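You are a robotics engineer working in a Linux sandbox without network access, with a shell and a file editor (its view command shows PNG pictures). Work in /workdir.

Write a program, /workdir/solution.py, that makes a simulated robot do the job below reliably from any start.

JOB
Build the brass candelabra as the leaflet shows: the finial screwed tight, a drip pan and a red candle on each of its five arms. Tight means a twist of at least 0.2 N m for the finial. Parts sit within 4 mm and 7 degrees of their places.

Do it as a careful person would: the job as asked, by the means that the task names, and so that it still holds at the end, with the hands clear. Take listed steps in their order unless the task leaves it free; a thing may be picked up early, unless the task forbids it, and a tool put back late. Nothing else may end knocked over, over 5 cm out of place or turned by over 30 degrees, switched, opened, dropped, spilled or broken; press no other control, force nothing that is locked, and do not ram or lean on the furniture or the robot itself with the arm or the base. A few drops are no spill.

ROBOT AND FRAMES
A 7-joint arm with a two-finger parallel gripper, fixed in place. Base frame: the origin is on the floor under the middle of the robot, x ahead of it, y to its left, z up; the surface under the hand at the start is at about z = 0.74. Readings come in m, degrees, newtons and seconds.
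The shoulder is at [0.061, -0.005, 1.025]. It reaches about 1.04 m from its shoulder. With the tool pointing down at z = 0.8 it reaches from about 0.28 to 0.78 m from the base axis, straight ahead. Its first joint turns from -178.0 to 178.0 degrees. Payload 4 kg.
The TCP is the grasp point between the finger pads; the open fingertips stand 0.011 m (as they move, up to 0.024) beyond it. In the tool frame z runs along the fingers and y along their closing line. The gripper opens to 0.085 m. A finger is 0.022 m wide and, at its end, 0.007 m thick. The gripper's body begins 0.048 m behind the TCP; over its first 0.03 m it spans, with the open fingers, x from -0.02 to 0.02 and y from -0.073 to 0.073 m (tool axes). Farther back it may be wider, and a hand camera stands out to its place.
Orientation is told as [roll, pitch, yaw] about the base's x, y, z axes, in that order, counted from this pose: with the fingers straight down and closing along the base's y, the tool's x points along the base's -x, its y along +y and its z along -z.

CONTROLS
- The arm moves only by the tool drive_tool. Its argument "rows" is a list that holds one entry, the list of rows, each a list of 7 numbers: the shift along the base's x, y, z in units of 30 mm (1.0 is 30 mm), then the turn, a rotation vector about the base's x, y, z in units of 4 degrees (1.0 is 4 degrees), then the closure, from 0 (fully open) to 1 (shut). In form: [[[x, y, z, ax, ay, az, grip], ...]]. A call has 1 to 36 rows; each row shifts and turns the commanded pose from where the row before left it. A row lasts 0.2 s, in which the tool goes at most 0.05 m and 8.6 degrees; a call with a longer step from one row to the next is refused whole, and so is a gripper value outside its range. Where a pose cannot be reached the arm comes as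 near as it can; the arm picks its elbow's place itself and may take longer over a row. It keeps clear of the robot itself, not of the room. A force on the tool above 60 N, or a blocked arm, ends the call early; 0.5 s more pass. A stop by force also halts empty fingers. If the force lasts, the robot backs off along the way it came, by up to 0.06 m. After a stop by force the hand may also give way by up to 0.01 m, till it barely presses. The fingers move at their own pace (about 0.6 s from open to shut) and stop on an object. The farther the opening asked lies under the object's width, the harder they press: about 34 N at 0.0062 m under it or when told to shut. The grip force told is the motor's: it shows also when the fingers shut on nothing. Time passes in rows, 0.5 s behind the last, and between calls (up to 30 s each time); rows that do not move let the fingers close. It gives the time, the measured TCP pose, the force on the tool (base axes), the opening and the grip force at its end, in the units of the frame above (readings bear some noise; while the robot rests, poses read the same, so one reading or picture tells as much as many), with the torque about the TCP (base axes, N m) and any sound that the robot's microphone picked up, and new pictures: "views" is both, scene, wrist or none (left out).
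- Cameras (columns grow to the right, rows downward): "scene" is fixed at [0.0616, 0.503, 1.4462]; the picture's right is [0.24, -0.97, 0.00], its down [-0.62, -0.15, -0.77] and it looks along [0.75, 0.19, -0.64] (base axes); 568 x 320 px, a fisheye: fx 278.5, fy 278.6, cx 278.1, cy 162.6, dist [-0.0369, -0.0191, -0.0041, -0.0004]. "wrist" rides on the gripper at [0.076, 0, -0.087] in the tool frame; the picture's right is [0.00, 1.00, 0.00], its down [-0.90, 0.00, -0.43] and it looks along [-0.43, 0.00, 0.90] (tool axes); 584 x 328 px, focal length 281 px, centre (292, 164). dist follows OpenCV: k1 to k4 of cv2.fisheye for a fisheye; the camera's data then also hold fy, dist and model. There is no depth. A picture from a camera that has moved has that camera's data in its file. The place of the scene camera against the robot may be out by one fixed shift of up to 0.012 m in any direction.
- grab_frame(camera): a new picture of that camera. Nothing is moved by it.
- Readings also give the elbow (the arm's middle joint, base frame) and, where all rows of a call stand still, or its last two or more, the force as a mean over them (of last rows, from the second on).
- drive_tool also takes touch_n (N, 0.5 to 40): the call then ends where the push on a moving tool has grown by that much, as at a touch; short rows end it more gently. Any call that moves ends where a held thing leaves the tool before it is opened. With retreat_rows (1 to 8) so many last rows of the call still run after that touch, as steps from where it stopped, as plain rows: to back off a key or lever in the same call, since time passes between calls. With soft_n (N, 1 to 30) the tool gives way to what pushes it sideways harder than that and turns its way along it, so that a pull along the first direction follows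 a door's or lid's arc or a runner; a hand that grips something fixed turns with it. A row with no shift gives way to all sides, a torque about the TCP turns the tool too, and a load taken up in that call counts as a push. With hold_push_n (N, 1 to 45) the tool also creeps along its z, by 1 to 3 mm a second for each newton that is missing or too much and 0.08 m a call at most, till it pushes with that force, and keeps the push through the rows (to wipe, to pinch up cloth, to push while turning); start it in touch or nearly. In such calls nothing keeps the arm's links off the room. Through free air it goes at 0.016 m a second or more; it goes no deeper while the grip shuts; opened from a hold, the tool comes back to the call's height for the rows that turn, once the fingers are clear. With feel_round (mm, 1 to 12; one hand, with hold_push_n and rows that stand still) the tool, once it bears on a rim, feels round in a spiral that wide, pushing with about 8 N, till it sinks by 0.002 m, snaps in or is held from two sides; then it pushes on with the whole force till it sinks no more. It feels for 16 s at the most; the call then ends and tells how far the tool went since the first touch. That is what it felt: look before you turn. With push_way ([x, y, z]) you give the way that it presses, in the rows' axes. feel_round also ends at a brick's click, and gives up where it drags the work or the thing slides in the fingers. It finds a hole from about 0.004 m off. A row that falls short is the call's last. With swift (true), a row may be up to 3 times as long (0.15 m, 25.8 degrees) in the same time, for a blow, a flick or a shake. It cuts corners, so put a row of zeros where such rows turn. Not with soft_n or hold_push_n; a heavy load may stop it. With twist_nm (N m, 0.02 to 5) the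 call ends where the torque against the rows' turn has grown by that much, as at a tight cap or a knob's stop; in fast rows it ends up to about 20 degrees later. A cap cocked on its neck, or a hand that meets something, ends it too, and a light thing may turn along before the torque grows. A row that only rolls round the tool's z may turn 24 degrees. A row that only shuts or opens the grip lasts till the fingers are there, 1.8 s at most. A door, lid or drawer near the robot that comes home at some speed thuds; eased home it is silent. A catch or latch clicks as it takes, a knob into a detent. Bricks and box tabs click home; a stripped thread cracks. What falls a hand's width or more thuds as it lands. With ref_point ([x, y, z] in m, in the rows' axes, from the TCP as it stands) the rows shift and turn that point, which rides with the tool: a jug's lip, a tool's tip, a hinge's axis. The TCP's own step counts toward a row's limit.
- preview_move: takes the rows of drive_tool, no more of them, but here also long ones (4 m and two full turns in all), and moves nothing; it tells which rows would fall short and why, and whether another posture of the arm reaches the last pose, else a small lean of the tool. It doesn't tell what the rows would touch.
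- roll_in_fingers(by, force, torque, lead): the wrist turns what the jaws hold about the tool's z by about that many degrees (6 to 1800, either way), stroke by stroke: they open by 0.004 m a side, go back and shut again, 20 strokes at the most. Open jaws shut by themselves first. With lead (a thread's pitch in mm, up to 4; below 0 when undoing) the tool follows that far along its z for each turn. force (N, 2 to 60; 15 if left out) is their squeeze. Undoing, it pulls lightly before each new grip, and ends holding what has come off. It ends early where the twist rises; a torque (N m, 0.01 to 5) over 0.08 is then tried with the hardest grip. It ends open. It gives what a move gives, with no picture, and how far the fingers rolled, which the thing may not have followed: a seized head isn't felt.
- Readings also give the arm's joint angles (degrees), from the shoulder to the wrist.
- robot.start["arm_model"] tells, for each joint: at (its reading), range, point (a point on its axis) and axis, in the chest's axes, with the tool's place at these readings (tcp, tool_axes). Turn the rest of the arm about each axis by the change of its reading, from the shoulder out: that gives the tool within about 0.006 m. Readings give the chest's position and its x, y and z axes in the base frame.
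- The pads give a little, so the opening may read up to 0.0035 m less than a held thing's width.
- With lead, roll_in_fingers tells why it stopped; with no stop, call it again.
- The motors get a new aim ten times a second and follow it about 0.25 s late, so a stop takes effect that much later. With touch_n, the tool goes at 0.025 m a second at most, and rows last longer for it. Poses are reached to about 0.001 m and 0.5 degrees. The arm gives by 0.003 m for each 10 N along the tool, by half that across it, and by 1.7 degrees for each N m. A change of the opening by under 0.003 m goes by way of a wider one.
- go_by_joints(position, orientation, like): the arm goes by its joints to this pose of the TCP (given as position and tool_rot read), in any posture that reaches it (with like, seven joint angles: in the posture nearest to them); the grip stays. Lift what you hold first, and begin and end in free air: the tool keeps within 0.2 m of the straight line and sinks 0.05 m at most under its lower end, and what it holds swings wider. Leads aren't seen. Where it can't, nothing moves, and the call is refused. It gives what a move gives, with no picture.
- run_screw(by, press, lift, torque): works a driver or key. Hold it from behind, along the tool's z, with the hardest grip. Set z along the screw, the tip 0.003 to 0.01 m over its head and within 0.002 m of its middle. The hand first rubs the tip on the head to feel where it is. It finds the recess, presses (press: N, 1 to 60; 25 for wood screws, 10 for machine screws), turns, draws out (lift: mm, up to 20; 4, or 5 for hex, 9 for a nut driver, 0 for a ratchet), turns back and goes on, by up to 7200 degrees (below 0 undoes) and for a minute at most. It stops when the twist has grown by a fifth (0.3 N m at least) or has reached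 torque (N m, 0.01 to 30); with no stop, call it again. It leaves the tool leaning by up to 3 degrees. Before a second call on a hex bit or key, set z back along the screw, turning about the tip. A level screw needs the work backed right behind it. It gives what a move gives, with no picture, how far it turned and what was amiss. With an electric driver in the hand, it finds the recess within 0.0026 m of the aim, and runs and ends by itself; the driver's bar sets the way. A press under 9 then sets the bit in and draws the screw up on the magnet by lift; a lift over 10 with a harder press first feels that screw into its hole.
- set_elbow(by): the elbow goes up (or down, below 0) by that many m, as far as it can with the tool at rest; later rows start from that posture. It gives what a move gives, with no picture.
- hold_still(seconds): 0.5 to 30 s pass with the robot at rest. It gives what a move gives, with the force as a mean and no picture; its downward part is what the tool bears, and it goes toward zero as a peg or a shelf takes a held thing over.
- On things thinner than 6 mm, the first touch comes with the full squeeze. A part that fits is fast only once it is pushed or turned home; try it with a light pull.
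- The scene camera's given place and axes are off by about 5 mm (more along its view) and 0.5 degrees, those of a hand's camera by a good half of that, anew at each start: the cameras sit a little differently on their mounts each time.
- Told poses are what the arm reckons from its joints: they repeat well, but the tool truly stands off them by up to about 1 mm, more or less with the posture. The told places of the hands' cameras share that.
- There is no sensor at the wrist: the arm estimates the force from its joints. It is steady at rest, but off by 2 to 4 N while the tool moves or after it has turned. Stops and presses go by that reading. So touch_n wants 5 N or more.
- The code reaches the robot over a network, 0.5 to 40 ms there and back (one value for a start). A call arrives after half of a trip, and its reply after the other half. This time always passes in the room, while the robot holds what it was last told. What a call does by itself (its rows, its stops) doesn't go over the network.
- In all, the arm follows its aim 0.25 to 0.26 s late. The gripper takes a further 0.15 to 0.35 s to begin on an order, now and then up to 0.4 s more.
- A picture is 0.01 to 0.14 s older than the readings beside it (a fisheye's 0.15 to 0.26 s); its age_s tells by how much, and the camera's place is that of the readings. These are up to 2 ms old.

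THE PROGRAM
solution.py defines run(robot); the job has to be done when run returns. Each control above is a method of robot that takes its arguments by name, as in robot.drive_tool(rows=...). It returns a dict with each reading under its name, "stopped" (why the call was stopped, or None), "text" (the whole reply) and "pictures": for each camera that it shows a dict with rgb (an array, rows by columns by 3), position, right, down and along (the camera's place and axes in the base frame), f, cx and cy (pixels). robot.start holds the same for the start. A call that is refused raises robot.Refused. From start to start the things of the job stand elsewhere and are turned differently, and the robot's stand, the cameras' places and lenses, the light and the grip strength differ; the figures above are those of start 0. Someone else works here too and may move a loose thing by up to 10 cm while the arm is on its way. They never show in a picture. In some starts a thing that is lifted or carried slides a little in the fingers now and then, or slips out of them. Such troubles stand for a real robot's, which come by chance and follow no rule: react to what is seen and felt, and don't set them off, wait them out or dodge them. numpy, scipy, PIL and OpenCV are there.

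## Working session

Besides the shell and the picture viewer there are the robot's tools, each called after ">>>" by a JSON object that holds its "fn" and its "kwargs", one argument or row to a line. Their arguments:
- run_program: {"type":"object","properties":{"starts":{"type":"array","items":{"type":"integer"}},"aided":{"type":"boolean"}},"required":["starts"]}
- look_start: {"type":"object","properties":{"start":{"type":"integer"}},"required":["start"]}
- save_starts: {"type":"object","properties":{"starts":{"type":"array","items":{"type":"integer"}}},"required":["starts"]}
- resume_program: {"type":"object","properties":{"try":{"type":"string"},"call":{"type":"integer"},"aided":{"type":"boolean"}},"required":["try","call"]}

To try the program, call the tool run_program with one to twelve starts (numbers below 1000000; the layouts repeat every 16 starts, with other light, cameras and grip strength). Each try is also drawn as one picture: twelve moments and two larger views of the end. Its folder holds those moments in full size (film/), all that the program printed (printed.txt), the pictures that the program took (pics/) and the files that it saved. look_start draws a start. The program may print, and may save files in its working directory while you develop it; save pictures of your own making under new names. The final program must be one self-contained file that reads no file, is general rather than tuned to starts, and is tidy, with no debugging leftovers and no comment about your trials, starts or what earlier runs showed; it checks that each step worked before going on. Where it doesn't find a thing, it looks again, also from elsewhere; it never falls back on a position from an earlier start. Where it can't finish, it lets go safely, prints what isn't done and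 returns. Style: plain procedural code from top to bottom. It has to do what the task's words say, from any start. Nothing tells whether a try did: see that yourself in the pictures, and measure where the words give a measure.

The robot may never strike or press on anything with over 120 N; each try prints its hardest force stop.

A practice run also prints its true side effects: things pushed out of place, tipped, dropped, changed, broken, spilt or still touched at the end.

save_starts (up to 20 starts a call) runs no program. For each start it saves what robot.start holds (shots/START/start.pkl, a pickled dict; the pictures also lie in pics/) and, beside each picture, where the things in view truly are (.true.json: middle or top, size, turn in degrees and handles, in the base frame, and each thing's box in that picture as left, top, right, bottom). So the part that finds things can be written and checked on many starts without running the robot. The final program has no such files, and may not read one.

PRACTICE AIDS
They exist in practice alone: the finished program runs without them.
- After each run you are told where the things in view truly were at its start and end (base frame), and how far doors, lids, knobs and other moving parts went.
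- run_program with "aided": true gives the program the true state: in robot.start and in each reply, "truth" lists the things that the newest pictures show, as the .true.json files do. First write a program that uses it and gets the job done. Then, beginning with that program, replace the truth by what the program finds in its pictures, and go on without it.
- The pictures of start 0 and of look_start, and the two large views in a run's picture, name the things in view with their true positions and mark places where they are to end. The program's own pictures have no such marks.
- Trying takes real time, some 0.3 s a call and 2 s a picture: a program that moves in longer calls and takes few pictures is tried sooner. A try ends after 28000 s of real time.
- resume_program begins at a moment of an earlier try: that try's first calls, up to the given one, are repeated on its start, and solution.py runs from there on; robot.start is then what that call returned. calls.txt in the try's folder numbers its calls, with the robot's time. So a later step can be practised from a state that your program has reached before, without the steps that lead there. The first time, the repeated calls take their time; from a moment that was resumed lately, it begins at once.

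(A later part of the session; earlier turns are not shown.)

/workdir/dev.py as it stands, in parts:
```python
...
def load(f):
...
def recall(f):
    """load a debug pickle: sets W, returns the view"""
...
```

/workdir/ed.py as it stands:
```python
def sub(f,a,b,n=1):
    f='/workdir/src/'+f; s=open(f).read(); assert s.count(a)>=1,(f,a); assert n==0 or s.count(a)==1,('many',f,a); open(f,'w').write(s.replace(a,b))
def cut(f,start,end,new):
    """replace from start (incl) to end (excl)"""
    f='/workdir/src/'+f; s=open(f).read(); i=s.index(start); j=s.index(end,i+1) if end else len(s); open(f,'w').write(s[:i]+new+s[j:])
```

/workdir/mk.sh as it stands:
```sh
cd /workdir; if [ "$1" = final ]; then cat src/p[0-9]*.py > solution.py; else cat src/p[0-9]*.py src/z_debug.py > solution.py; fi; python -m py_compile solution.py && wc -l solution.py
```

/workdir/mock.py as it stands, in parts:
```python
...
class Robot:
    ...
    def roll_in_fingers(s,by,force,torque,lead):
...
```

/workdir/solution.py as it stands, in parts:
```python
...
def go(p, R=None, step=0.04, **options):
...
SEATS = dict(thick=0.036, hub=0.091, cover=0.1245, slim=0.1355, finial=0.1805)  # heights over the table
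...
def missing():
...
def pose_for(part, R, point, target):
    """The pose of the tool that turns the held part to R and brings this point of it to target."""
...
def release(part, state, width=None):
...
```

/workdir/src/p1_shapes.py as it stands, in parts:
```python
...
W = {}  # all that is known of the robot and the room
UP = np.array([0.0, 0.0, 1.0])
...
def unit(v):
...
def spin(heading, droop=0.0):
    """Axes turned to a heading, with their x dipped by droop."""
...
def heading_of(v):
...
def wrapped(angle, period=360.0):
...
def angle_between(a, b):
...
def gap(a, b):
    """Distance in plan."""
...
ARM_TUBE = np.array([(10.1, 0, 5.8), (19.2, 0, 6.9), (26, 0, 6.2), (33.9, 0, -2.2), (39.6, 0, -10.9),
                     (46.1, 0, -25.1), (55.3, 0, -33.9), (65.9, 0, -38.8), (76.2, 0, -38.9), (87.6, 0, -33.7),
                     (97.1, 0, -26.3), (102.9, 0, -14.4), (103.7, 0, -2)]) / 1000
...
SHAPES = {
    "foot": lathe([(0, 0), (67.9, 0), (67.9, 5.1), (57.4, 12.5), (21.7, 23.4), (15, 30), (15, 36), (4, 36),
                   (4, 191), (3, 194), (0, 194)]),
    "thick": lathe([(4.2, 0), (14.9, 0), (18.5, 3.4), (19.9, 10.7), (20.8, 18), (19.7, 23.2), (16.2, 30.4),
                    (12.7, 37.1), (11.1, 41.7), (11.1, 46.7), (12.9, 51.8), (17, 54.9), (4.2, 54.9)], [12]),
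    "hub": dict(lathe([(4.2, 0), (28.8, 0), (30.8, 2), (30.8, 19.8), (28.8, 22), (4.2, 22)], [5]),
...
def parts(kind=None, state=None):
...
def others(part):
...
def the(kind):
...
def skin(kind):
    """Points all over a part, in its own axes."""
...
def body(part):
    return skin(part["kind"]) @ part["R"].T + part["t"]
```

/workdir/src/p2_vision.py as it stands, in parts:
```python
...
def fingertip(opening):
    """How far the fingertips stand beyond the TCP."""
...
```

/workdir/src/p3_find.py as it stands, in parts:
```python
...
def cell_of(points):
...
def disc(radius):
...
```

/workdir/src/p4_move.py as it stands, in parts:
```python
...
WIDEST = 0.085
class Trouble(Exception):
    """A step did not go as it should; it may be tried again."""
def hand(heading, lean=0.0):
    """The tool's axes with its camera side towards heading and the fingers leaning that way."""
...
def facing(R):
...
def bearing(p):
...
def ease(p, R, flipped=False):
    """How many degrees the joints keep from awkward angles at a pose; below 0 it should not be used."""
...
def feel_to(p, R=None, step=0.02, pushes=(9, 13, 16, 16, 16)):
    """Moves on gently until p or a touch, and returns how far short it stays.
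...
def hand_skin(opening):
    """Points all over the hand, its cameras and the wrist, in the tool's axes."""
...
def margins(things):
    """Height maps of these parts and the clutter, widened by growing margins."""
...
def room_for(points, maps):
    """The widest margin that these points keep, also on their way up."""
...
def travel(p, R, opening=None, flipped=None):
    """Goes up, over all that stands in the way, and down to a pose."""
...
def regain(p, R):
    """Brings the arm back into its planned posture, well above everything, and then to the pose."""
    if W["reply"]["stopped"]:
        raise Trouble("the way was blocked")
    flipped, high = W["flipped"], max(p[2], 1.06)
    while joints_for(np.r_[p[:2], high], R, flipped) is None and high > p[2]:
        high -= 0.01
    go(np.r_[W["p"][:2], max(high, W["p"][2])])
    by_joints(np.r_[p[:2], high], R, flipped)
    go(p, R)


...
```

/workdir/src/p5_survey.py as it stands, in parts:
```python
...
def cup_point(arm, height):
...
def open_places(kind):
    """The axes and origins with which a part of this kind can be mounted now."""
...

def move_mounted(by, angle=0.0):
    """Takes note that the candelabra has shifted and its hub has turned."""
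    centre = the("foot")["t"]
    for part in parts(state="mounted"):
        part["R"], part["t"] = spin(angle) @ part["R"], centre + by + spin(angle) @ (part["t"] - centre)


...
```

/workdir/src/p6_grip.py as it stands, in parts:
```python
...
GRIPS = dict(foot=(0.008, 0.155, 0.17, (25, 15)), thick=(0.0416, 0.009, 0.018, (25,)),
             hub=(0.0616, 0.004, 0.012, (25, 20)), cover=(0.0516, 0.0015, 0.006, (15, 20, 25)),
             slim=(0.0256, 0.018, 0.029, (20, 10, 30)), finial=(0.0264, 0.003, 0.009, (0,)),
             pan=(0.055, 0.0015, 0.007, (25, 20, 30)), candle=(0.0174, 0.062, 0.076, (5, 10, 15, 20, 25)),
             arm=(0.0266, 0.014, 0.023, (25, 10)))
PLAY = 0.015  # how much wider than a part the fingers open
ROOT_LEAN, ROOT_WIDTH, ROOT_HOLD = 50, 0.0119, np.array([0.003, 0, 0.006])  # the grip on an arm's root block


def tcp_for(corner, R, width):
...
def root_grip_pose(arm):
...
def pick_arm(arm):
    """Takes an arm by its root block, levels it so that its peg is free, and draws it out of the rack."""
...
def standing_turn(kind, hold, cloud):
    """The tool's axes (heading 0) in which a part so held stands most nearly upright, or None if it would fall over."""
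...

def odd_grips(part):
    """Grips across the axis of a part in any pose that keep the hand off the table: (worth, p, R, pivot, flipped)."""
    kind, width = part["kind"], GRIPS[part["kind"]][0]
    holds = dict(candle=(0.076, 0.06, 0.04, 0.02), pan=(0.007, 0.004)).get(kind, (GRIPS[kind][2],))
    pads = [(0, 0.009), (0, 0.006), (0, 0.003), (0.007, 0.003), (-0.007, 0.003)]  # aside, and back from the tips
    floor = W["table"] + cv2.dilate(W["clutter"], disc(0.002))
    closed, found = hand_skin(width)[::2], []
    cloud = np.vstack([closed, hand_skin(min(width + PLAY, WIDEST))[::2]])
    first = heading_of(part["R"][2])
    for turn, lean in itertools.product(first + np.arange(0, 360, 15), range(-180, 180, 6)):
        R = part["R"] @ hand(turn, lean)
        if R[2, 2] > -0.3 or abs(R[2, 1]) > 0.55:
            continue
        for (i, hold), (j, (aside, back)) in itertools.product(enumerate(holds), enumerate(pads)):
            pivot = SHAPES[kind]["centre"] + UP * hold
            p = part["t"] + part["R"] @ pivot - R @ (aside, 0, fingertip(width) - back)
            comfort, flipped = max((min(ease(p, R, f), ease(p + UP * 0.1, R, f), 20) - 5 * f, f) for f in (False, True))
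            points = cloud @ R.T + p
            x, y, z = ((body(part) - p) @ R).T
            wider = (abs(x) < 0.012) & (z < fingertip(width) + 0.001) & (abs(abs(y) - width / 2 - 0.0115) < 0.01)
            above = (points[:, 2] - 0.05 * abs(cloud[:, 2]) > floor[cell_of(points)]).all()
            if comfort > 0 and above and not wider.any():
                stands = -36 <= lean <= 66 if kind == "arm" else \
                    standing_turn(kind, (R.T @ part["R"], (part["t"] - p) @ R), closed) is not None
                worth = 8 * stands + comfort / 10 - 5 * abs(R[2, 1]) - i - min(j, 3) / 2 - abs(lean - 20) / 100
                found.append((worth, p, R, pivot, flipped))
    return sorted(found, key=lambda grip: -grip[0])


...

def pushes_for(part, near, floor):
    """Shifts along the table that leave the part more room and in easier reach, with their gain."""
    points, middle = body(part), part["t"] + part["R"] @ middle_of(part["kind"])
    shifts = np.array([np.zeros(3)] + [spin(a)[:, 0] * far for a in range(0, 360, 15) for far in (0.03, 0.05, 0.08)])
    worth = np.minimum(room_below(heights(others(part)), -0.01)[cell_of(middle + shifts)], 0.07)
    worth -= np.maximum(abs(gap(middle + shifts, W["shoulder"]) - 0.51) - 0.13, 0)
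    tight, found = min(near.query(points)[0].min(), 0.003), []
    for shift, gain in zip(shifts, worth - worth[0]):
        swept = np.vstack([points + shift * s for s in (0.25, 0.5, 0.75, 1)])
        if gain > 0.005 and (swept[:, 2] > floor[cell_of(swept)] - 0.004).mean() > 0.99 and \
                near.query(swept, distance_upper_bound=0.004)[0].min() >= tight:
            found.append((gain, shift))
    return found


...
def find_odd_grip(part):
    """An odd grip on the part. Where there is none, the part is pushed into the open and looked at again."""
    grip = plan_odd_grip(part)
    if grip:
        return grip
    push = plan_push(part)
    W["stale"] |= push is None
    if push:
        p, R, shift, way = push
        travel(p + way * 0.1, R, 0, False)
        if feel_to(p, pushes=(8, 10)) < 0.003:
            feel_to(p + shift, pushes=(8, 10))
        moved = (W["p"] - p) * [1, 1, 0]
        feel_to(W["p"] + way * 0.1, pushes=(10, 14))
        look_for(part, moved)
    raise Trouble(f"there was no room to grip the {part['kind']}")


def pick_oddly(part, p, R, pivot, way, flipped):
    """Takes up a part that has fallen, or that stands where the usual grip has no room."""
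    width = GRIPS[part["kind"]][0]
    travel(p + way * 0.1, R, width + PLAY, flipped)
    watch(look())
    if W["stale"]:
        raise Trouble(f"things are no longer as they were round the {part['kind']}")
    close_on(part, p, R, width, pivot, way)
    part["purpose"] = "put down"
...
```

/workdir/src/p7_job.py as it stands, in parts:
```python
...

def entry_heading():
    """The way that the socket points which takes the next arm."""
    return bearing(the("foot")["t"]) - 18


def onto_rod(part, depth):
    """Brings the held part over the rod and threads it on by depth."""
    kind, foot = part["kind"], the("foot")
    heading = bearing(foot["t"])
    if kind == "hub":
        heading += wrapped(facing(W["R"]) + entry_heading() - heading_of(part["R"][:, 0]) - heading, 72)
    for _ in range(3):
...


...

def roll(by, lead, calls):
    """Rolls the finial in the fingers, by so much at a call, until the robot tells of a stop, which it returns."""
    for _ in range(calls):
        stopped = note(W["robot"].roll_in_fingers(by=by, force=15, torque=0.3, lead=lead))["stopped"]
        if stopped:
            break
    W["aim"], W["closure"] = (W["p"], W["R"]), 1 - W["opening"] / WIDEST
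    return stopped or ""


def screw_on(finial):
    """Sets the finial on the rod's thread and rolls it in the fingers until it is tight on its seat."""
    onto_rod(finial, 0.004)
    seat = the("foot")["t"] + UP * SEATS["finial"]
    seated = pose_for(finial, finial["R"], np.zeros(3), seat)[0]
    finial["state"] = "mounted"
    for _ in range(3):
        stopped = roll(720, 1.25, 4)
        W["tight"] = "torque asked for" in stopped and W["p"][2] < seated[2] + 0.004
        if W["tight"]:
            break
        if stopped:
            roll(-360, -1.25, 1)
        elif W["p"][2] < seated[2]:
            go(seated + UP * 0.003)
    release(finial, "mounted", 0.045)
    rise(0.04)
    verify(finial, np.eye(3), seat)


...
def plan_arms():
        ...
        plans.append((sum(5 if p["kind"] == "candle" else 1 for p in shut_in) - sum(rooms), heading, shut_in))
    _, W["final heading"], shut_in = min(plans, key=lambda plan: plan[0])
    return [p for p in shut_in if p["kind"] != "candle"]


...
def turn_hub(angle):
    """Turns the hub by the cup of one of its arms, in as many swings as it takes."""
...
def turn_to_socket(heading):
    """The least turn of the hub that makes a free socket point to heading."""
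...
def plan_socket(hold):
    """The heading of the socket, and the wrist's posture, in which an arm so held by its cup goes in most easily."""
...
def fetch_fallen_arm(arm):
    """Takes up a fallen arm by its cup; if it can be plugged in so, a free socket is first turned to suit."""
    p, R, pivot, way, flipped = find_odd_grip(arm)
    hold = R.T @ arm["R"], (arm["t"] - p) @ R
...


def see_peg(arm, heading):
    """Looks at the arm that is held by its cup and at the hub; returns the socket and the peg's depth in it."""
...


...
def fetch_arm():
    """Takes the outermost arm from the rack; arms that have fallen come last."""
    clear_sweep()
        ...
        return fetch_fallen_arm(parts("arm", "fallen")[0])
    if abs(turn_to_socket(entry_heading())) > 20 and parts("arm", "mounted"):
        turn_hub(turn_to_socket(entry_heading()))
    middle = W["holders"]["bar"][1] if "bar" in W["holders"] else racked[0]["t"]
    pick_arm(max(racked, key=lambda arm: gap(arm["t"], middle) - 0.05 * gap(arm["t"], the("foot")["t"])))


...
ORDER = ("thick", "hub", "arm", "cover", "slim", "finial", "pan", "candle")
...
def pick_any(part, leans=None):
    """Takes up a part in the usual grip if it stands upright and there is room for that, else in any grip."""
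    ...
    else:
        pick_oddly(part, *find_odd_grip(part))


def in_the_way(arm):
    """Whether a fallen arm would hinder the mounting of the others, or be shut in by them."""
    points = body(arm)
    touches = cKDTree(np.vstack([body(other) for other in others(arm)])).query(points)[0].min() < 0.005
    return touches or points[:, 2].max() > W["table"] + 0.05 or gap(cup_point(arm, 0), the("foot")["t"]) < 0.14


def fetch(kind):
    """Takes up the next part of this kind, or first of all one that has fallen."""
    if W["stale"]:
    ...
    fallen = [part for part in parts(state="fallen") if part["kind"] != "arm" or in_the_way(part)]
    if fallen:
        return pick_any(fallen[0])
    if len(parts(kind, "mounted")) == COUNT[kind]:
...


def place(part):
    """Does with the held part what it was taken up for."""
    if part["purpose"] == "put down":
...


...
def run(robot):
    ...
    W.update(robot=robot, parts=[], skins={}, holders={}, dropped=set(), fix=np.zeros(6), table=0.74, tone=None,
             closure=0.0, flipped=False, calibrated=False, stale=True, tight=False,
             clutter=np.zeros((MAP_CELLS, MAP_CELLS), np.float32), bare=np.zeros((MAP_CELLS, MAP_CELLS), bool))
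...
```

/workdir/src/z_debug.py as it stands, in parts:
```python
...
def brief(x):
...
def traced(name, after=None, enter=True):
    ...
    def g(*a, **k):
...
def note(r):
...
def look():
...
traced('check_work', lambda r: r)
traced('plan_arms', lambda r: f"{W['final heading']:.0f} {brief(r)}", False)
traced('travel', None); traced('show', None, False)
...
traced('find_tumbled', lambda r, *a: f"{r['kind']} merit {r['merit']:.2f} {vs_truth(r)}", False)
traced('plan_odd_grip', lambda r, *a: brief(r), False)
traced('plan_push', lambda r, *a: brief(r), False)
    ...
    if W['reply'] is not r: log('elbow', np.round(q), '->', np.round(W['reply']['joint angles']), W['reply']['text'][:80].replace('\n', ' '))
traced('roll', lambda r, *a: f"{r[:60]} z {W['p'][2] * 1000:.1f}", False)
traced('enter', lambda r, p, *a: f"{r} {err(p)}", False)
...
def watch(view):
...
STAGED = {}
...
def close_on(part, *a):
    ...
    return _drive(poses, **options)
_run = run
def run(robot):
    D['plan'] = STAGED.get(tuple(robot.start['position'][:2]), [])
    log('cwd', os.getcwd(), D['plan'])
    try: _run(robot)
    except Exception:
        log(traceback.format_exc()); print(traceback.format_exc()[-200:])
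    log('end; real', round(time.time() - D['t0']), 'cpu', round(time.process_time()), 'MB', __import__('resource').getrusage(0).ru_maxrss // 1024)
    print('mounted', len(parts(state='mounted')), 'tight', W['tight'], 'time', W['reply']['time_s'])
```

```bash
cd /workdir && cat src/p3_find.py
```

```text
# ---------------------------------------------------------------- finding the parts

FLAT = (10, 10, 0, 0, 0, 0)  # how a part that stands on something may move in a fit
RACKED = (5, 5, 1, 0, 0, 5)
FREE = (5, 5, 5, 10, 10, 10)
BENCH = np.array([0.32, 0.48])
COUNT = dict(foot=1, hub=1, thick=1, cover=1, slim=1, finial=1, pan=5, candle=5, arm=5)
MAP_ORIGIN, MAP_STEP, MAP_CELLS = np.array([-0.25, -0.05]), 0.002, 560
CANDLE_REST, ARM_REST, ARM_DROOP = 0.008, 0.0605, 3.8


def refitted(part, views, give=FLAT, slide=3, **options):
    """A copy of the part fitted to these views, with the mean share of its outline that they bear out."""
    copy = dict(part, views=views)
    fit([copy], give, (2, 1.5, 1.5), slide, **options)
    return dict(copy, share=np.mean([agreement(copy, view) for view in views]), views=[])


def calibrate(views):
    """Fits the camera's mount so that the plainest parts stand in one place in all views."""
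    anchors = []
    for kind, most in (("foot", 1), ("pan", 4)):
        found = [c for view in views[:2] for c in candidates(kind, np.eye(3), W["table"], BENCH, 0.4, [view], most)]
        for c in sorted(found, key=lambda c: -c["score"]):
            if c["score"] > 0.55 and all(gap(c["t"], a["t"]) > 0.04 for a in anchors):
                c["views"] = [view for view in views if match(c, view, 1.5)["sight"] > 0.6 and
                              refitted(c, [view], slide=8)["share"] > 0.62]
                anchors.append(c)
    fit(anchors, FLAT, (2,), 8, camera=True)
    fit(anchors, FLAT, (2, 2, 1.5), 3, camera=True)


def judged(part, views, give=FLAT, sight=0.6):
    """The part fitted to the views that show it, with a merit that tells how plainly they do."""
    views = [view for view in views if match(part, view, 1.5)["sight"] > sight]
    views = [view for view in views if scan(part["kind"], part["R"], part["t"][None], [view])[0] > 0.25]
    if not views:
        return dict(part, merit=0)
    part = refitted(part, views, give, 2)
    part["views"] = [view for view in views if agreement(part, view) > 0.6 * part["share"]]
    part["merit"] = (part["share"] + scan(part["kind"], part["R"], part["t"][None], part["views"])[0]) / 2
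    return part


def overlaps(part, things):
    """Whether the part would take up the place of one of these things."""
    points = body(part)
    for other in things:
        for a, b in ((points, other), (body(other), part)):
            q, shape = (a - b["t"]) @ b["R"] - SHAPES[b["kind"]]["centre"], SHAPES[b["kind"]]["profile"]
            top = 0.03 if b["kind"] == "foot" else shape[:, 1].max()
            if ((gap(q, (0, 0)) < 0.8 * shape[:, 0].max()) & (q[:, 2] > -0.002) & (q[:, 2] < top)).any():
                return True
    return False


def adopt(found, least):
    """Adds the best of the found parts to the known ones, as far as parts of their kind are missing."""
    for part in sorted(found, key=lambda p: -p["merit"]):
        if part["merit"] > least and len(parts(part["kind"])) < COUNT[part["kind"]] and not overlaps(part, parts()):
            W["parts"].append(part)


def find_standing(kind, centre, radius, views):
    """Parts of this kind that stand upright near centre."""
    height = W["table"] + CANDLE_REST * (kind == "candle")
    found = candidates(kind, np.eye(3), height, centre, radius, views, COUNT[kind] + 3)
    return [judged(part, views) for part in found]


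def find_racked_arms(centre, radius, views):
    """Arms that hang in the rack near centre: first their cups, then the way they point."""
    cup, height = SHAPES["arm"]["centre"], W["table"] + ARM_REST
    found = []
    for spot in candidates("cup", np.eye(3), height + (spin(0, ARM_DROOP) @ cup)[2], centre, radius, views, 8):
        R = max([spin(heading, ARM_DROOP) for heading in range(0, 360, 4)], key=lambda R: sum(
            sample(view["brass"], project(view, spot["t"] + (ARM_TUBE - cup) @ R.T)).sum() for view in views))
        found.append(judged(new_part("arm", spot["t"] - R @ cup, R), views, RACKED))
    if found:
        best = max(found, key=lambda p: p["merit"])
        found += [judged(p, views, RACKED) for p in candidates("arm", best["R"], height, best["t"], 0.22, views, 8)]
    return found


def without(things, view):
    """The view with these parts masked out."""
    known = np.zeros_like(view["clear"])
    for part in things:
        points = body(part)
        depths = (points - view["c"]) @ view["A"][:, 2]
        pixels = np.round(project(view, points[depths > 0.04])).astype(int).tolist()
        for pixel, depth in zip(pixels, depths[depths > 0.04]):
            cv2.circle(known, pixel, math.ceil(0.0035 * view["f"] / depth), 1, -1)
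    return dict(view, clear=view["clear"] * (1 - known))


def halved(kind, view):
    """The view at half its size, with nothing in it but the stuff of this kind of part; for coarse searches."""
    shadow = cv2.pyrDown(stuff(kind, view))
    return dict(view, brass=shadow, wax=shadow, rgb=np.dstack([100 * shadow] * 3), clear=view["clear"][::2, ::2].copy(),
                f=view["f"] / 2, middle=view["middle"] / 2)


def carve(kind, centre, radius, step, views):
    """The points of the space over the table near centre at which all views show the stuff of this kind of part."""
    grid, cloud = np.mgrid[-radius:radius:step, -radius:radius:step, 0:1].reshape(3, -1).T, []
    for height in np.arange(step / 2, 0.2, step):
        points = grid + np.r_[centre[:2], W["table"] + height]
        hits, misses = np.zeros((2, len(points)))
        for view in views:
            pixels = project(view, points)
            clear = sample(view["clear"], pixels)
            hit = sample(stuff(kind, view), pixels) * clear
            hits, misses = hits + hit, misses + clear - hit
        solid_there = (hits > 1.6) & (hits > 3 * misses) & (misses < 0.5 + 0.15 * len(views))
        cloud.append(points[solid_there & (W["clutter"][cell_of(points)] < 0.1)])
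    return np.vstack(cloud)


def heaps(kind, cloud, most):
    """The middles of the thickest heaps of the cloud that are as large as the part's turned body, with their counts."""
    size, found = 1.1 * np.linalg.norm(SHAPES[kind]["profile"].max(0) * [1, 0.5]), []
    while len(cloud) > 5 and len(found) < most:
        spot = cloud[cKDTree(cloud).query_ball_point(cloud, 0.018, return_length=True).argmax()]
        for _ in range(6):
            near = np.linalg.norm(cloud - spot, axis=1) < size
            spot = cloud[near].mean(0)
        found.append((spot, near.sum()))
        cloud = cloud[np.linalg.norm(cloud - spot, axis=1) > size + 0.01]
    return found


def find_tumbled(kind, spot, views):
    """The part of this kind that lies near spot in whatever way, with its merit."""
    middle, coarse = middle_of(kind), [halved(kind, view) for view in views]
    turns = [spin(heading, tilt) for tilt in range(0, 181, 12)
             for heading in np.arange(0, 360, 360 / max(1, round(30 * math.sin(math.radians(tilt)))))]
    if kind == "arm":
        turns = np.array([R @ spin(a) for R in turns for a in range(0, 360, 8)])
        core = np.vstack([ARM_TUBE, ARM_PEG.mean(0), middle + UP * 0.012])
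        line = spot + np.einsum("nij,kj->nki", turns, core - middle)
        turns = turns[np.argsort(-sum(sample(v["brass"] * v["clear"], project(v, line)).sum(1) for v in coarse))[:100]]
    shifts, guesses = np.mgrid[-3:4, -3:4, -3:4].reshape(3, -1).T * 0.004, []
    for R in turns:
        score = scan(kind, R, spot + shifts - R @ middle, coarse)
        guesses.append((score.max(), R, spot + shifts[score.argmax()]))
    found = []
    for _, R, centre in sorted(guesses, key=lambda guess: -guess[0])[:5]:
        part = dict(new_part(kind, centre - R @ middle, R), state="fallen", views=coarse)
        fit([part], FREE, (6, 5, 4, 3, 2), pivot=centre)
        for R in [part["R"]] + [part["R"] @ spin(0, 180)] * (kind != "arm"):
            line = part["t"] + part["R"] @ middle + np.outer(np.arange(-0.03, 0.03, 0.001), R[:, 2]) - R @ middle
            guess = dict(new_part(kind, line[scan(kind, R, line, views).argmax()], R), state="fallen")
            found.append(judged(guess, views, FREE, 0.3))
    return max(found, key=lambda part: part["merit"] + 0.03 * part["R"][2, 2] -
               0.1 * (body(part)[:, 2].min() < W["table"] - 0.003))


def turn_to_sockets(hub, views):
    """Turns the hub about its axis until its sockets lie on the dark spots of the views."""
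    holes = np.array([spin(72 * k) @ (r, y, 0.022) for k in range(5) for r in (0.016, 0.022) for y in (-0.003, 0.003)])
    hub["R"] = min([hub["R"] @ spin(a) for a in range(-36, 36, 2)], key=lambda R: sum(
        np.log(sample(view["rgb"], project(view, holes @ R.T + hub["t"])) + 10).sum() for view in views))


def is_gone(part, view):
    """Whether the view shows bare table where the part should be."""
    _, pixels, normal, bounds = sketch(part, view)
    inside = (pixels - 2 * normal)[bounds]
    clear = sample(view["clear"], inside, cv2.INTER_NEAREST) > 0
    return clear.mean() > 0.6 and sample(view["table"], inside[clear]).mean() > 0.45


def cell_of(points):
    return tuple(np.clip(np.round((points[..., :2] - MAP_ORIGIN) / MAP_STEP).astype(int), 0, MAP_CELLS - 1).T)


def disc(radius):
    return cv2.getStructuringElement(cv2.MORPH_ELLIPSE, (2 * round(radius / MAP_STEP) + 1,) * 2)


def map_cells():
    grid = MAP_ORIGIN + MAP_STEP * np.dstack(np.mgrid[:MAP_CELLS, :MAP_CELLS])
    return np.dstack([grid, np.full(grid.shape[:2], W["table"])])


def note_holders():
    """Places the arms' rack and the candles' block by the parts in them: axes, origin, corners and height of boxes."""
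    arms, candles = parts("arm", "loose"), parts("candle", "loose")
    if len(arms) == 5:
        R, t = spin(heading_of(sum(arm["R"][:, 0] for arm in arms))), np.mean([arm["t"] for arm in arms], axis=0)
        W["holders"]["plate"] = R, t, (-0.031, -0.121), (0.128, 0.121), 0.011
        W["holders"]["bar"] = R, t, (-0.013, -0.121), (0.011, 0.121), ARM_REST
    if len(candles) == 5:
        spots = np.array([candle["t"] for candle in candles])
        R = spin(heading_of(np.linalg.svd(spots - spots.mean(0))[2][0]))
        W["holders"]["block"] = R, spots.mean(0), (-0.122, -0.025), (0.122, 0.025), 0.039


def map_clutter(views):
    """Heights over the table of all that is not a part: holders, the leaflet, other things."""
    cells = map_cells()
    bare, paper, wood = np.zeros((3, MAP_CELLS, MAP_CELLS), np.float32)
    for view in views:
        pixels = project(view, cells)
        bare += sample(view["table"] * view["clear"], pixels)
        paper += sample(view["paper"] * view["clear"], pixels)
    W["bare"] |= bare > 0.9
    for part in parts(state="loose"):
        if part["t"][2] < W["table"] + 0.004:
            W["bare"] |= gap(cells, part["t"]) < SHAPES[part["kind"]]["profile"][:, 0].max() + 0.006
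    for R, t, low, high, height in W["holders"].values():
        local = ((cells - t) @ R)[..., :2]
        wood[((local > low) & (local < high)).all(-1)] = height
    taken = cv2.morphologyEx(np.uint8(~W["bare"]), cv2.MORPH_OPEN, disc(0.008))
    paper = cv2.morphologyEx(np.uint8(paper > 0.9), cv2.MORPH_CLOSE, disc(0.02)) * taken
    paper = cv2.morphologyEx(paper, cv2.MORPH_OPEN, disc(0.03))
    leaflet = paper * np.minimum(2.4 * cv2.distanceTransform(taken, cv2.DIST_L2, 3) * MAP_STEP, 0.26)
    unknown = 0.045 * taken * (cv2.dilate(wood, disc(0.03)) == 0)
    W["clutter"] = np.float32(np.max([wood, leaflet, unknown], axis=0))
```

```bash
cd /workdir && rm -rf src_017 && cp -r src src_017 && cat > e1.py <<'EOF'
from ed import *
cut('p6_grip.py','def odd_grips(part):','def pushes_for(','''def handles(part):
    """Where a part can be gripped across an axis: axes with their z along it, the point, the width and a worth."""
    kind = part["kind"]
    holds = dict(candle=(0.076, 0.06, 0.04, 0.02), pan=(0.007, 0.004)).get(kind, (GRIPS[kind][2],))
    found = [(np.eye(3), SHAPES[kind]["centre"] + UP * hold, GRIPS[kind][0], -i) for i, hold in enumerate(holds)]
    for i in (2, 4, 5, 7, 9) if kind == "arm" else ():
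        slope = heading_of((ARM_TUBE[i + 1] - ARM_TUBE[i - 1])[::2])
        found.append((spin(0, 90 - slope), ARM_TUBE[i], TUBE_WIDTH, -3 - abs(i - 7) / 2))
    return found


def grips_across(part, axes, pivot, width, worth):
    """Grips across a handle. Those from which the part can be mounted or stood up again are worth more."""
    pads = [(0, 0.009), (0, 0.006), (0, 0.003), (0.007, 0.003), (-0.007, 0.003)]  # aside, and back from the tips
    axes, closed, found = part["R"] @ axes, hand_skin(width)[::2], []
    for turn, lean in itertools.product(heading_of(axes[2]) + np.arange(0, 360, 15), range(-180, 180, 6)):
        R = axes @ hand(turn, lean)
        for j, (aside, back) in enumerate(pads) if R[2, 2] < -0.3 and abs(R[2, 1]) < 0.55 else ():
            p = part["t"] + part["R"] @ pivot - R @ (aside, 0, fingertip(width) - back)
            if part["kind"] == "arm":
                stands = width > TUBE_WIDTH and -36 <= lean <= 66
            else:
                stands = standing_turn(part["kind"], (R.T @ part["R"], (part["t"] - p) @ R), closed) is not None
            found.append(dict(p=p, R=R, pivot=pivot, width=width, purpose="put down",
                              worth=worth + 8 * stands - min(j, 3) / 2 - abs(lean - 20) / 100))
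    return found


def root_grips(arm):
    """Grips on the root of a fallen arm that still stands on edge, in which it sags more or less."""
    found = []
    for sag in range(0, 61, 5) if abs(arm["R"][2, 1]) < 0.55 and socket_ready() else ():
        level = arm["R"] @ spin(0, -sag)
        p, R = root_grip_pose(dict(R=level, t=arm["t"] + (arm["R"] - level) @ ROOT_HOLD))
        found.append(dict(p=p, R=R, pivot=ROOT_HOLD, width=ROOT_WIDTH, purpose="mount", worth=16 - sag / 10))
    return found


def odd_grips(part):
    """Grips of a part in any pose that the arm can reach with the hand off the table, the best first."""
    floor, points, found = W["table"] + cv2.dilate(W["clutter"], disc(0.002)), body(part), []
    sets = [grips_across(part, *handle) for handle in handles(part)] + [root_grips(part)] * (part["kind"] == "arm")
    for grips in filter(None, sets):
        width = grips[0]["width"]
        cloud = np.vstack([hand_skin(width)[::2], hand_skin(min(width + PLAY, WIDEST))[::2]])
        for grip in grips:
            p, R = grip["p"], grip["R"]
            comfort, flipped = max((min(ease(p, R, f), ease(p + UP * 0.1, R, f), 20) - 5 * f, f) for f in (False, True))
            x, y, z = ((points - p) @ R).T
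            wider = (abs(x) < 0.012) & (z < fingertip(width) + 0.001) & (abs(abs(y) - width / 2 - 0.0115) < 0.01)
            placed = cloud @ R.T + p
            above = (placed[:, 2] - 0.05 * abs(cloud[:, 2]) > floor[cell_of(placed)]).all()
            if comfort > 0 and above and not wider.any():
                found.append(dict(grip, flipped=flipped, worth=grip["worth"] + comfort / 10 - 5 * abs(R[2, 1])))
    return sorted(found, key=lambda grip: -grip["worth"])


def plan_odd_grip(part):
    """The best of the odd grips, with a way in and out that is clear of the other parts; None if there is none."""
    own, near = cKDTree(body(part)), cKDTree(np.vstack([body(other) for other in others(part)]))
    floor, maps, free_grips = W["table"] + W["clutter"], margins(others(part))[:1], []
    for grip in odd_grips(part):
        if any(grip["worth"] + 5 < other["worth"] for other in free_grips):
            break
        p, R = grip["p"], grip["R"]
        points = hand_skin(min(grip["width"] + PLAY, WIDEST)) @ R.T + p
        ways = [UP, -R[:, 2]] + [unit(unit((p - foot["t"]) * [1, 1, 0]) + 0.25 * UP) for foot in parts("foot")]
        for rank, way in enumerate(ways) if near.query(points, distance_upper_bound=0.005)[0].min() > 0.004 else ():
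            swept = np.vstack([points + way * s for s in np.arange(0, 0.101, 0.0125)])
            carried = np.vstack([body(part) + way * s for s in np.arange(0.0125, 0.101, 0.0125)])
            room = near.query(swept, distance_upper_bound=0.012)[0].min(initial=0.012)
            if (room > 0.004 and own.query(swept, distance_upper_bound=0.003)[0].min() > 0.003 and
                    (swept[:, 2] > floor[cell_of(swept)]).all() and ease(p + way * 0.1, R, grip["flipped"]) > 0 and
                    room_for(np.vstack([points, body(part)]) + way * 0.1, maps)):
                snag = near.query(carried, distance_upper_bound=0.003)[0].min() < 0.003
                free_grips.append(dict(grip, way=way, worth=grip["worth"] + 400 * room - rank / 2 - 6 * snag))
    return max(free_grips, key=lambda grip: grip["worth"], default=None)


''')
sub('p6_grip.py','''ROOT_LEAN, ROOT_WIDTH, ROOT_HOLD = 50, 0.0119, np.array([0.003, 0, 0.006])  # the grip on an arm's root block
''','''ROOT_LEAN, ROOT_WIDTH, ROOT_HOLD = 50, 0.0119, np.array([0.003, 0, 0.006])  # the grip on an arm's root block
TUBE_WIDTH = 0.0095  # of an arm's tube between the pads, with its bend
''')
sub('p6_grip.py','''    W["stale"] |= push is None
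    if push:''','''    W["stale"] = W["stuck"] = push is None
    if push:''')
cut('p6_grip.py','def pick_oddly(',None,'''def pick_oddly(part, grip):
    """Takes up a part that has fallen, or that stands where the usual grip has no room."""
    p, R, way = grip["p"], grip["R"], grip["way"]
    travel(p + way * 0.1, R, grip["width"] + PLAY, grip["flipped"])
    watch(look())
    if W["stale"]:
        raise Trouble(f"things are no longer as they were round the {part['kind']}")
    close_on(part, p, R, grip["width"], grip["pivot"], way)
    part["purpose"] = grip["purpose"]
    feel_to(p + way * 0.1, pushes=(10, 14))
''')
cut('p7_job.py','def entry_heading():','def onto_rod(','')
sub('p5_survey.py','''def move_mounted(''','''def entry_heading():
    """The way that the socket points which takes the next arm."""
    return bearing(the("foot")["t"]) - 18


def socket_ready():
    return any(abs(wrapped(heading_of(R[:, 0]) - entry_heading())) < 20 for R, _ in open_places("arm"))


def move_mounted(''')
cut('p7_job.py','''    p, R, pivot, way, flipped = find_odd_grip(arm)''','def see_peg(','''    grip = find_odd_grip(arm)
    hold = grip["R"].T @ arm["R"], (arm["t"] - grip["p"]) @ grip["R"]
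    tool = hold[0].T
    suits = grip["width"] > ROOT_WIDTH and tool[2, 2] < -0.4 and tool[2, 0] > -0.6 and abs(tool[0, 1]) > 0.8
    socket = plan_socket(hold) if suits else None
    if socket and parts("arm", "mounted"):
        turn_hub(turn_to_socket(socket[0]))
    pick_oddly(arm, grip)
    if socket and abs(turn_to_socket(socket[0])) < 15:
        arm.update(purpose="plug in by the cup", socket=socket)


''')
sub('p7_job.py','''    """Takes the outermost arm from the rack; arms that have fallen come last."""''','''    """Takes the outermost arm from the rack that has no fallen one on it; arms that have fallen come last."""''')
sub('p7_job.py','''    if abs(turn_to_socket(entry_heading())) > 20 and parts("arm", "mounted"):''','''    if not socket_ready() and parts("arm", "mounted"):''')
sub('p7_job.py','''    pick_arm(max(racked, key=lambda arm: gap(arm["t"], middle) - 0.05 * gap(arm["t"], the("foot")["t"])))''','''    pick_arm(max(racked, key=lambda arm: gap(arm["t"], middle) - 0.05 * gap(arm["t"], the("foot")["t"]) +
                 10 * min(distance_to(arm, parts(state="fallen")), 0.02)))''')
sub('p7_job.py','pick_oddly(part, *find_odd_grip(part))','pick_oddly(part, find_odd_grip(part))')
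cut('p7_job.py','''    points = body(arm)
    touches =''','def fetch(kind)','''    return (distance_to(arm, others(arm)) < 0.005 or body(arm)[:, 2].max() > W["table"] + 0.05 or
            gap(cup_point(arm, 0), the("foot")["t"]) < 0.14)


''')
sub('p1_shapes.py','''    return skin(part["kind"]) @ part["R"].T + part["t"]
''','''    return skin(part["kind"]) @ part["R"].T + part["t"]


def distance_to(part, things):
    """How near the part comes to the nearest of these things."""
    tree = cKDTree(body(part))
    return min([tree.query(body(thing))[0].min() for thing in things], default=np.inf)
''')
sub('p7_job.py','''    """Takes up the next part of this kind, or first of all one that has fallen."""''','''    """Takes up the next part of this kind, or first of all one that has fallen, unless there is no getting at it."""''')
sub('p7_job.py','''    if fallen:
        return pick_any(fallen[0])''','''    if fallen and not (W["stuck"] and parts(kind, "loose")):
        return pick_any(fallen[0])''')
sub('p7_job.py','''                place(part)
            troubles = []''','''                place(part)
            troubles, W["stuck"] = [], False''')
sub('p7_job.py','''closure=0.0, flipped=False, calibrated=False, stale=True, tight=False,''','''closure=0.0, flipped=False, calibrated=False, stale=True, stuck=False, tight=False, final_heading=0.0,''')
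sub('p7_job.py','W["final heading"]','W["final_heading"]',0)
sub('z_debug.py',"W['final heading']","W['final_heading']",0)
sub('z_debug.py',"traced('plan_odd_grip', lambda r, *a: brief(r), False)","traced('plan_odd_grip', lambda r, *a: r and ' '.join(f'{k} {brief(x)}' for k, x in r.items()), False)")
sub('p4_move.py','''    if W["reply"]["stopped"]:
        raise Trouble("the way was blocked")''','''    if W["reply"]["stopped"] and "robot's body" not in W["reply"]["stopped"]:
        raise Trouble("the way was blocked")''')
EOF
python e1.py && cat > t20.py <<'EOF'
from dev import *
for f in sys.argv[1:]:
    v=recall(f); part=parts(state='fallen')[0]; t0=time.time()
    G=odd_grips(part); t1=time.time(); r=plan_odd_grip(part)
    print(f,len(G),round(t1-t0),round(time.time()-t1), {w:sum(g['width']==w for g in G) for w in set(g['width'] for g in G)})
    if r: print('  ',r['p']*1000,'h',round(facing(r['R'])),'l',round(angle_between(r['R'][:,2],-UP)),'roll',round(r['R'][2,1],2),'pivot',r['pivot']*1000,r['width'],r['purpose'],round(r['worth'],1),r['flipped'],r['way'])
EOF
python t20.py 017_start22/047 017_start24/038 017_start18/044 017_start28/038
```

```text
017_start22/047 297 6 6 {0.0119: 13, 0.0095: 72, 0.0266: 212}
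   [ 95.12 720.91 846.53] h 51 l 24 roll -0.03 pivot [3. 0. 6.] 0.0119 mount 22.7 False [0. 0. 1.]
017_start24/038 186 3 6 {0.0095: 186}
   [ 97.28 756.58 829.31] h 83 l 29 roll 0.22 pivot [ 65.9   0.  -38.8] 0.0095 put down -6.9 False [0. 0. 1.]
017_start18/044 86 2 2 {0.0266: 84, 0.0095: 2}
   [173.38 751.43 784.9 ] h 13 l 17 roll -0.25 pivot [103.7   0.   23. ] 0.0266 put down 4.9 False [0. 0. 1.]
017_start28/038 122 3 3 {0.0266: 107, 0.0095: 15}
   [202.83 721.85 789.86] h 40 l 27 roll -0.43 pivot [103.7   0.   23. ] 0.0266 put down 11.7 False [0. 0. 1.]
```

```bash
cd /workdir && sed -n '1,5p;266,270p' runs/017_start22/calls.txt | cut -c1-200; grep -n roll runs/017_start18/calls.txt | head -3 | cut -c1-200; grep -n "fingers rolled\|rolled" src_01*/x*.py src/x*.py | head; ls runs | grep -v "^01[3-7]" | head -40; ls runs/017_start22 | grep -v pkl
```

```text
1 1.2 s drive_tool
2 7.0 s drive_tool
3 7.7 s drive_tool
4 8.4 s drive_tool
5 10.0 s drive_tool
266 486.6 s drive_tool
267 487.3 s drive_tool
268 488.0 s drive_tool
269 510.0 s drive_tool
270 510.7 s drive_tool
482:482 958.1 s roll_in_fingers
483:483 1020.0 s roll_in_fingers
484:484 1081.5 s roll_in_fingers
002_start1
003_start0
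004_start0
005_start0
006_start0
007_start0
008_start0
009_start0
010_start0
010_start1
010_start2
010_start3
010_start4
010_start5
010_start6
010_start7
011_start10
011_start11
011_start12
011_start13
011_start14
011_start15
011_start8
011_start9
012_start0
012_start11
calls.txt
film
film.png
log.txt
pics
printed.txt
solution.py
```

```bash
cd /workdir && cat > e2.py <<'EOF'
from ed import *
cut('p7_job.py','def roll(by, lead, calls):','    release(finial, "mounted", 0.045)','''def roll(by, lead, calls):
    """Rolls the finial in the fingers, by so much at a call, until the robot stops; returns why, and the turns made."""
    turns = 0
    for _ in range(calls):
        reply = note(W["robot"].roll_in_fingers(by=by, force=15, torque=0.3, lead=lead))
        turns += reply["fingers rolled"] / 360
        if reply["stopped"]:
            break
    W["aim"], W["closure"] = (W["p"], W["R"]), 1 - W["opening"] / WIDEST
    return reply["stopped"] or "", turns


def screw_on(finial):
    """Sets the finial on the rod's thread and rolls it until it is tight; if it binds early, backs off and goes on."""
    onto_rod(finial, 0.004)
    seat = the("foot")["t"] + UP * SEATS["finial"]
    seated = pose_for(finial, finial["R"], np.zeros(3), seat)[0]
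    finial["state"], stopped, turns = "mounted", "", 0
    for _ in range(3):
        if stopped:
            turns += roll(-360, -1.25, 1)[1]
        elif W["p"][2] < seated[2]:
            go(seated + UP * 0.003)
        stopped, made = roll(720, 1.25, 4)
        turns += made
        W["tight"] = "torque asked for" in stopped and (turns > 5.5 or W["p"][2] < seated[2] + 0.003)
        if W["tight"]:
            break
''')
sub('z_debug.py','''traced('roll', lambda r, *a: f"{r[:60]} z''','''traced('roll', lambda r, *a: f"{r[0][:60]} turns {r[1]:.2f} z''')
sub('z_debug.py','''_run = run
def run(robot):
    D['plan'] = STAGED.get(tuple(robot.start['position'][:2]), [])
''','''_run = run
RESUME, UNTIL, PLAN = None, None, []
def resumed(robot):
    import glob, zlib
    d = pickle.load(open(glob.glob(f'/workdir/runs/{RESUME}*.pkl')[0], 'rb'))
    W.update(stuck=False, final_heading=d['W'].get('final heading', 0)); W.update(d['W'], robot=robot, parts=[dict(p, views=[]) for p in d['parts']], skins={})
    W['clutter'], W['bare'] = pickle.loads(zlib.decompress(d['maps']))
    W['stale'] |= bool(missing()); note(robot.start); W['aim'] = W['p'], W['R']
    all(mount_all(kind) for kind in ORDER)
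_mount_all = mount_all
def mount_all(kind):
    return _mount_all(kind) and kind != UNTIL
if RESUME: _run = resumed
def run(robot):
    D['plan'] = PLAN or STAGED.get(tuple(robot.start['position'][:2]), [])
''')
EOF
python e2.py && cat > rs.sh <<'EOF'
# usage: rs.sh RUN/pic UNTIL [plan]   builds a debug solution that resumes there, prints the call
cd /workdir; sh mk.sh; python - "$1" "$2" "${3:-[]}" <<'PY'
import sys,pickle,glob
s=open('solution.py').read().replace("RESUME, UNTIL, PLAN = None, None, []",f"RESUME, UNTIL, PLAN = {sys.argv[1]!r} or None, {sys.argv[2]!r}, {sys.argv[3]}")
open('solution.py','w').write(s)
if sys.argv[1]: print('call',pickle.load(open(glob.glob(f'runs/{sys.argv[1]}*.pkl')[0],'rb'))['call'])
PY
EOF
sh rs.sh 017_start24/037 arm; python lint.py
```

```text
2250 solution.py
call 196
unused ['run']
['aim', 'bare', 'calibrated', 'closure', 'clutter', 'dropped', 'final_heading', 'fix', 'flipped', 'holders', 'lens', 'mount', 'opening', 'p', 'parts', 'reply', 'robot', 'shoulder', 'sight', 'skins', 'stale', 'stuck', 'table', 'tight', 'tone']
long [] 2122
```

>>> {"fn": "resume_program", "kwargs": {
  "try": "017_start24",
  "call": 196,
  "aided": true
}}

```text
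start 24: the program ran to its end; ended at 1192 s after 383 calls; force stops 0; side effects: none; picture: runs/018_start24/film.png
truly, at the start (base frame, m): candelabra foot middle [0.326, 0.534, 0.837], turned -43.0 degrees; thick baluster middle [0.116, 0.539, 0.767], turned -63.0 degrees; five socket hub middle [0.207, 0.48, 0.751], turned -45.0 degrees; hub cover middle [0.154, 0.405, 0.745], turned -25.0 degrees; slim baluster middle [0.23, 0.377, 0.762], turned -37.0 degrees; candelabra arm middle [0.105, 0.798, 0.791], turned 43.0 degrees; drip pan middle [0.366, 0.374, 0.745], turned -53.0 degrees; dinner candle middle [0.534, 0.463, 0.803], turned -51.0 degrees; candelabra arm middle [0.137, 0.764, 0.791], turned 43.0 degrees; drip pan middle [0.472, 0.333, 0.745], turned -53.0 degrees; dinner candle middle [0.564, 0.426, 0.803], turned -51.0 degrees; candelabra arm middle [0.169, 0.729, 0.791], turned 43.0 degrees; drip pan middle [0.601, 0.247, 0.745], turned -69.0 degrees; dinner candle middle [0.593, 0.39, 0.803], turned -51.0 degrees; candelabra arm middle [0.201, 0.695, 0.791], turned 43.0 degrees; drip pan middle [0.333, 0.266, 0.745], turned -47.0 degrees
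truly, at the end (base frame, m): candelabra foot middle [0.326, 0.534, 0.837], turned -43.0 degrees; five socket hub middle [0.326, 0.535, 0.842], turned 25.0 degrees; hub cover middle [0.154, 0.405, 0.745], turned -25.0 degrees; slim baluster middle [0.23, 0.377, 0.762], turned -37.0 degrees; candelabra arm middle [0.288, 0.467, 0.845], turned -119.0 degrees; drip pan middle [0.366, 0.374, 0.745], turned -53.0 degrees; dinner candle middle [0.534, 0.463, 0.803], turned -51.0 degrees; candelabra arm middle [0.379, 0.477, 0.845], turned -47.0 degrees; drip pan middle [0.472, 0.333, 0.745], turned -53.0 degrees; dinner candle middle [0.564, 0.426, 0.803], turned -51.0 degrees; candelabra arm middle [0.397, 0.567, 0.845], turned 25.0 degrees; drip pan middle [0.601, 0.247, 0.745], turned -69.0 degrees; dinner candle middle [0.593, 0.39, 0.803], turned -51.0 degrees; candelabra arm middle [0.317, 0.612, 0.848], turned 97.0 degrees; drip pan middle [0.333, 0.266, 0.745], turned -47.0 degrees; candelabra arm middle [0.25, 0.55, 0.85], turned 169.0 degrees
Setback: the arm slipped out of the fingers.
Setback: the way down was blocked.
Setback: the way down was blocked.
Setback: the way down was blocked.
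Setback: the way down was blocked.
Setback: no arm is to be seen.
mounted 8 tight False time 1192.2
```

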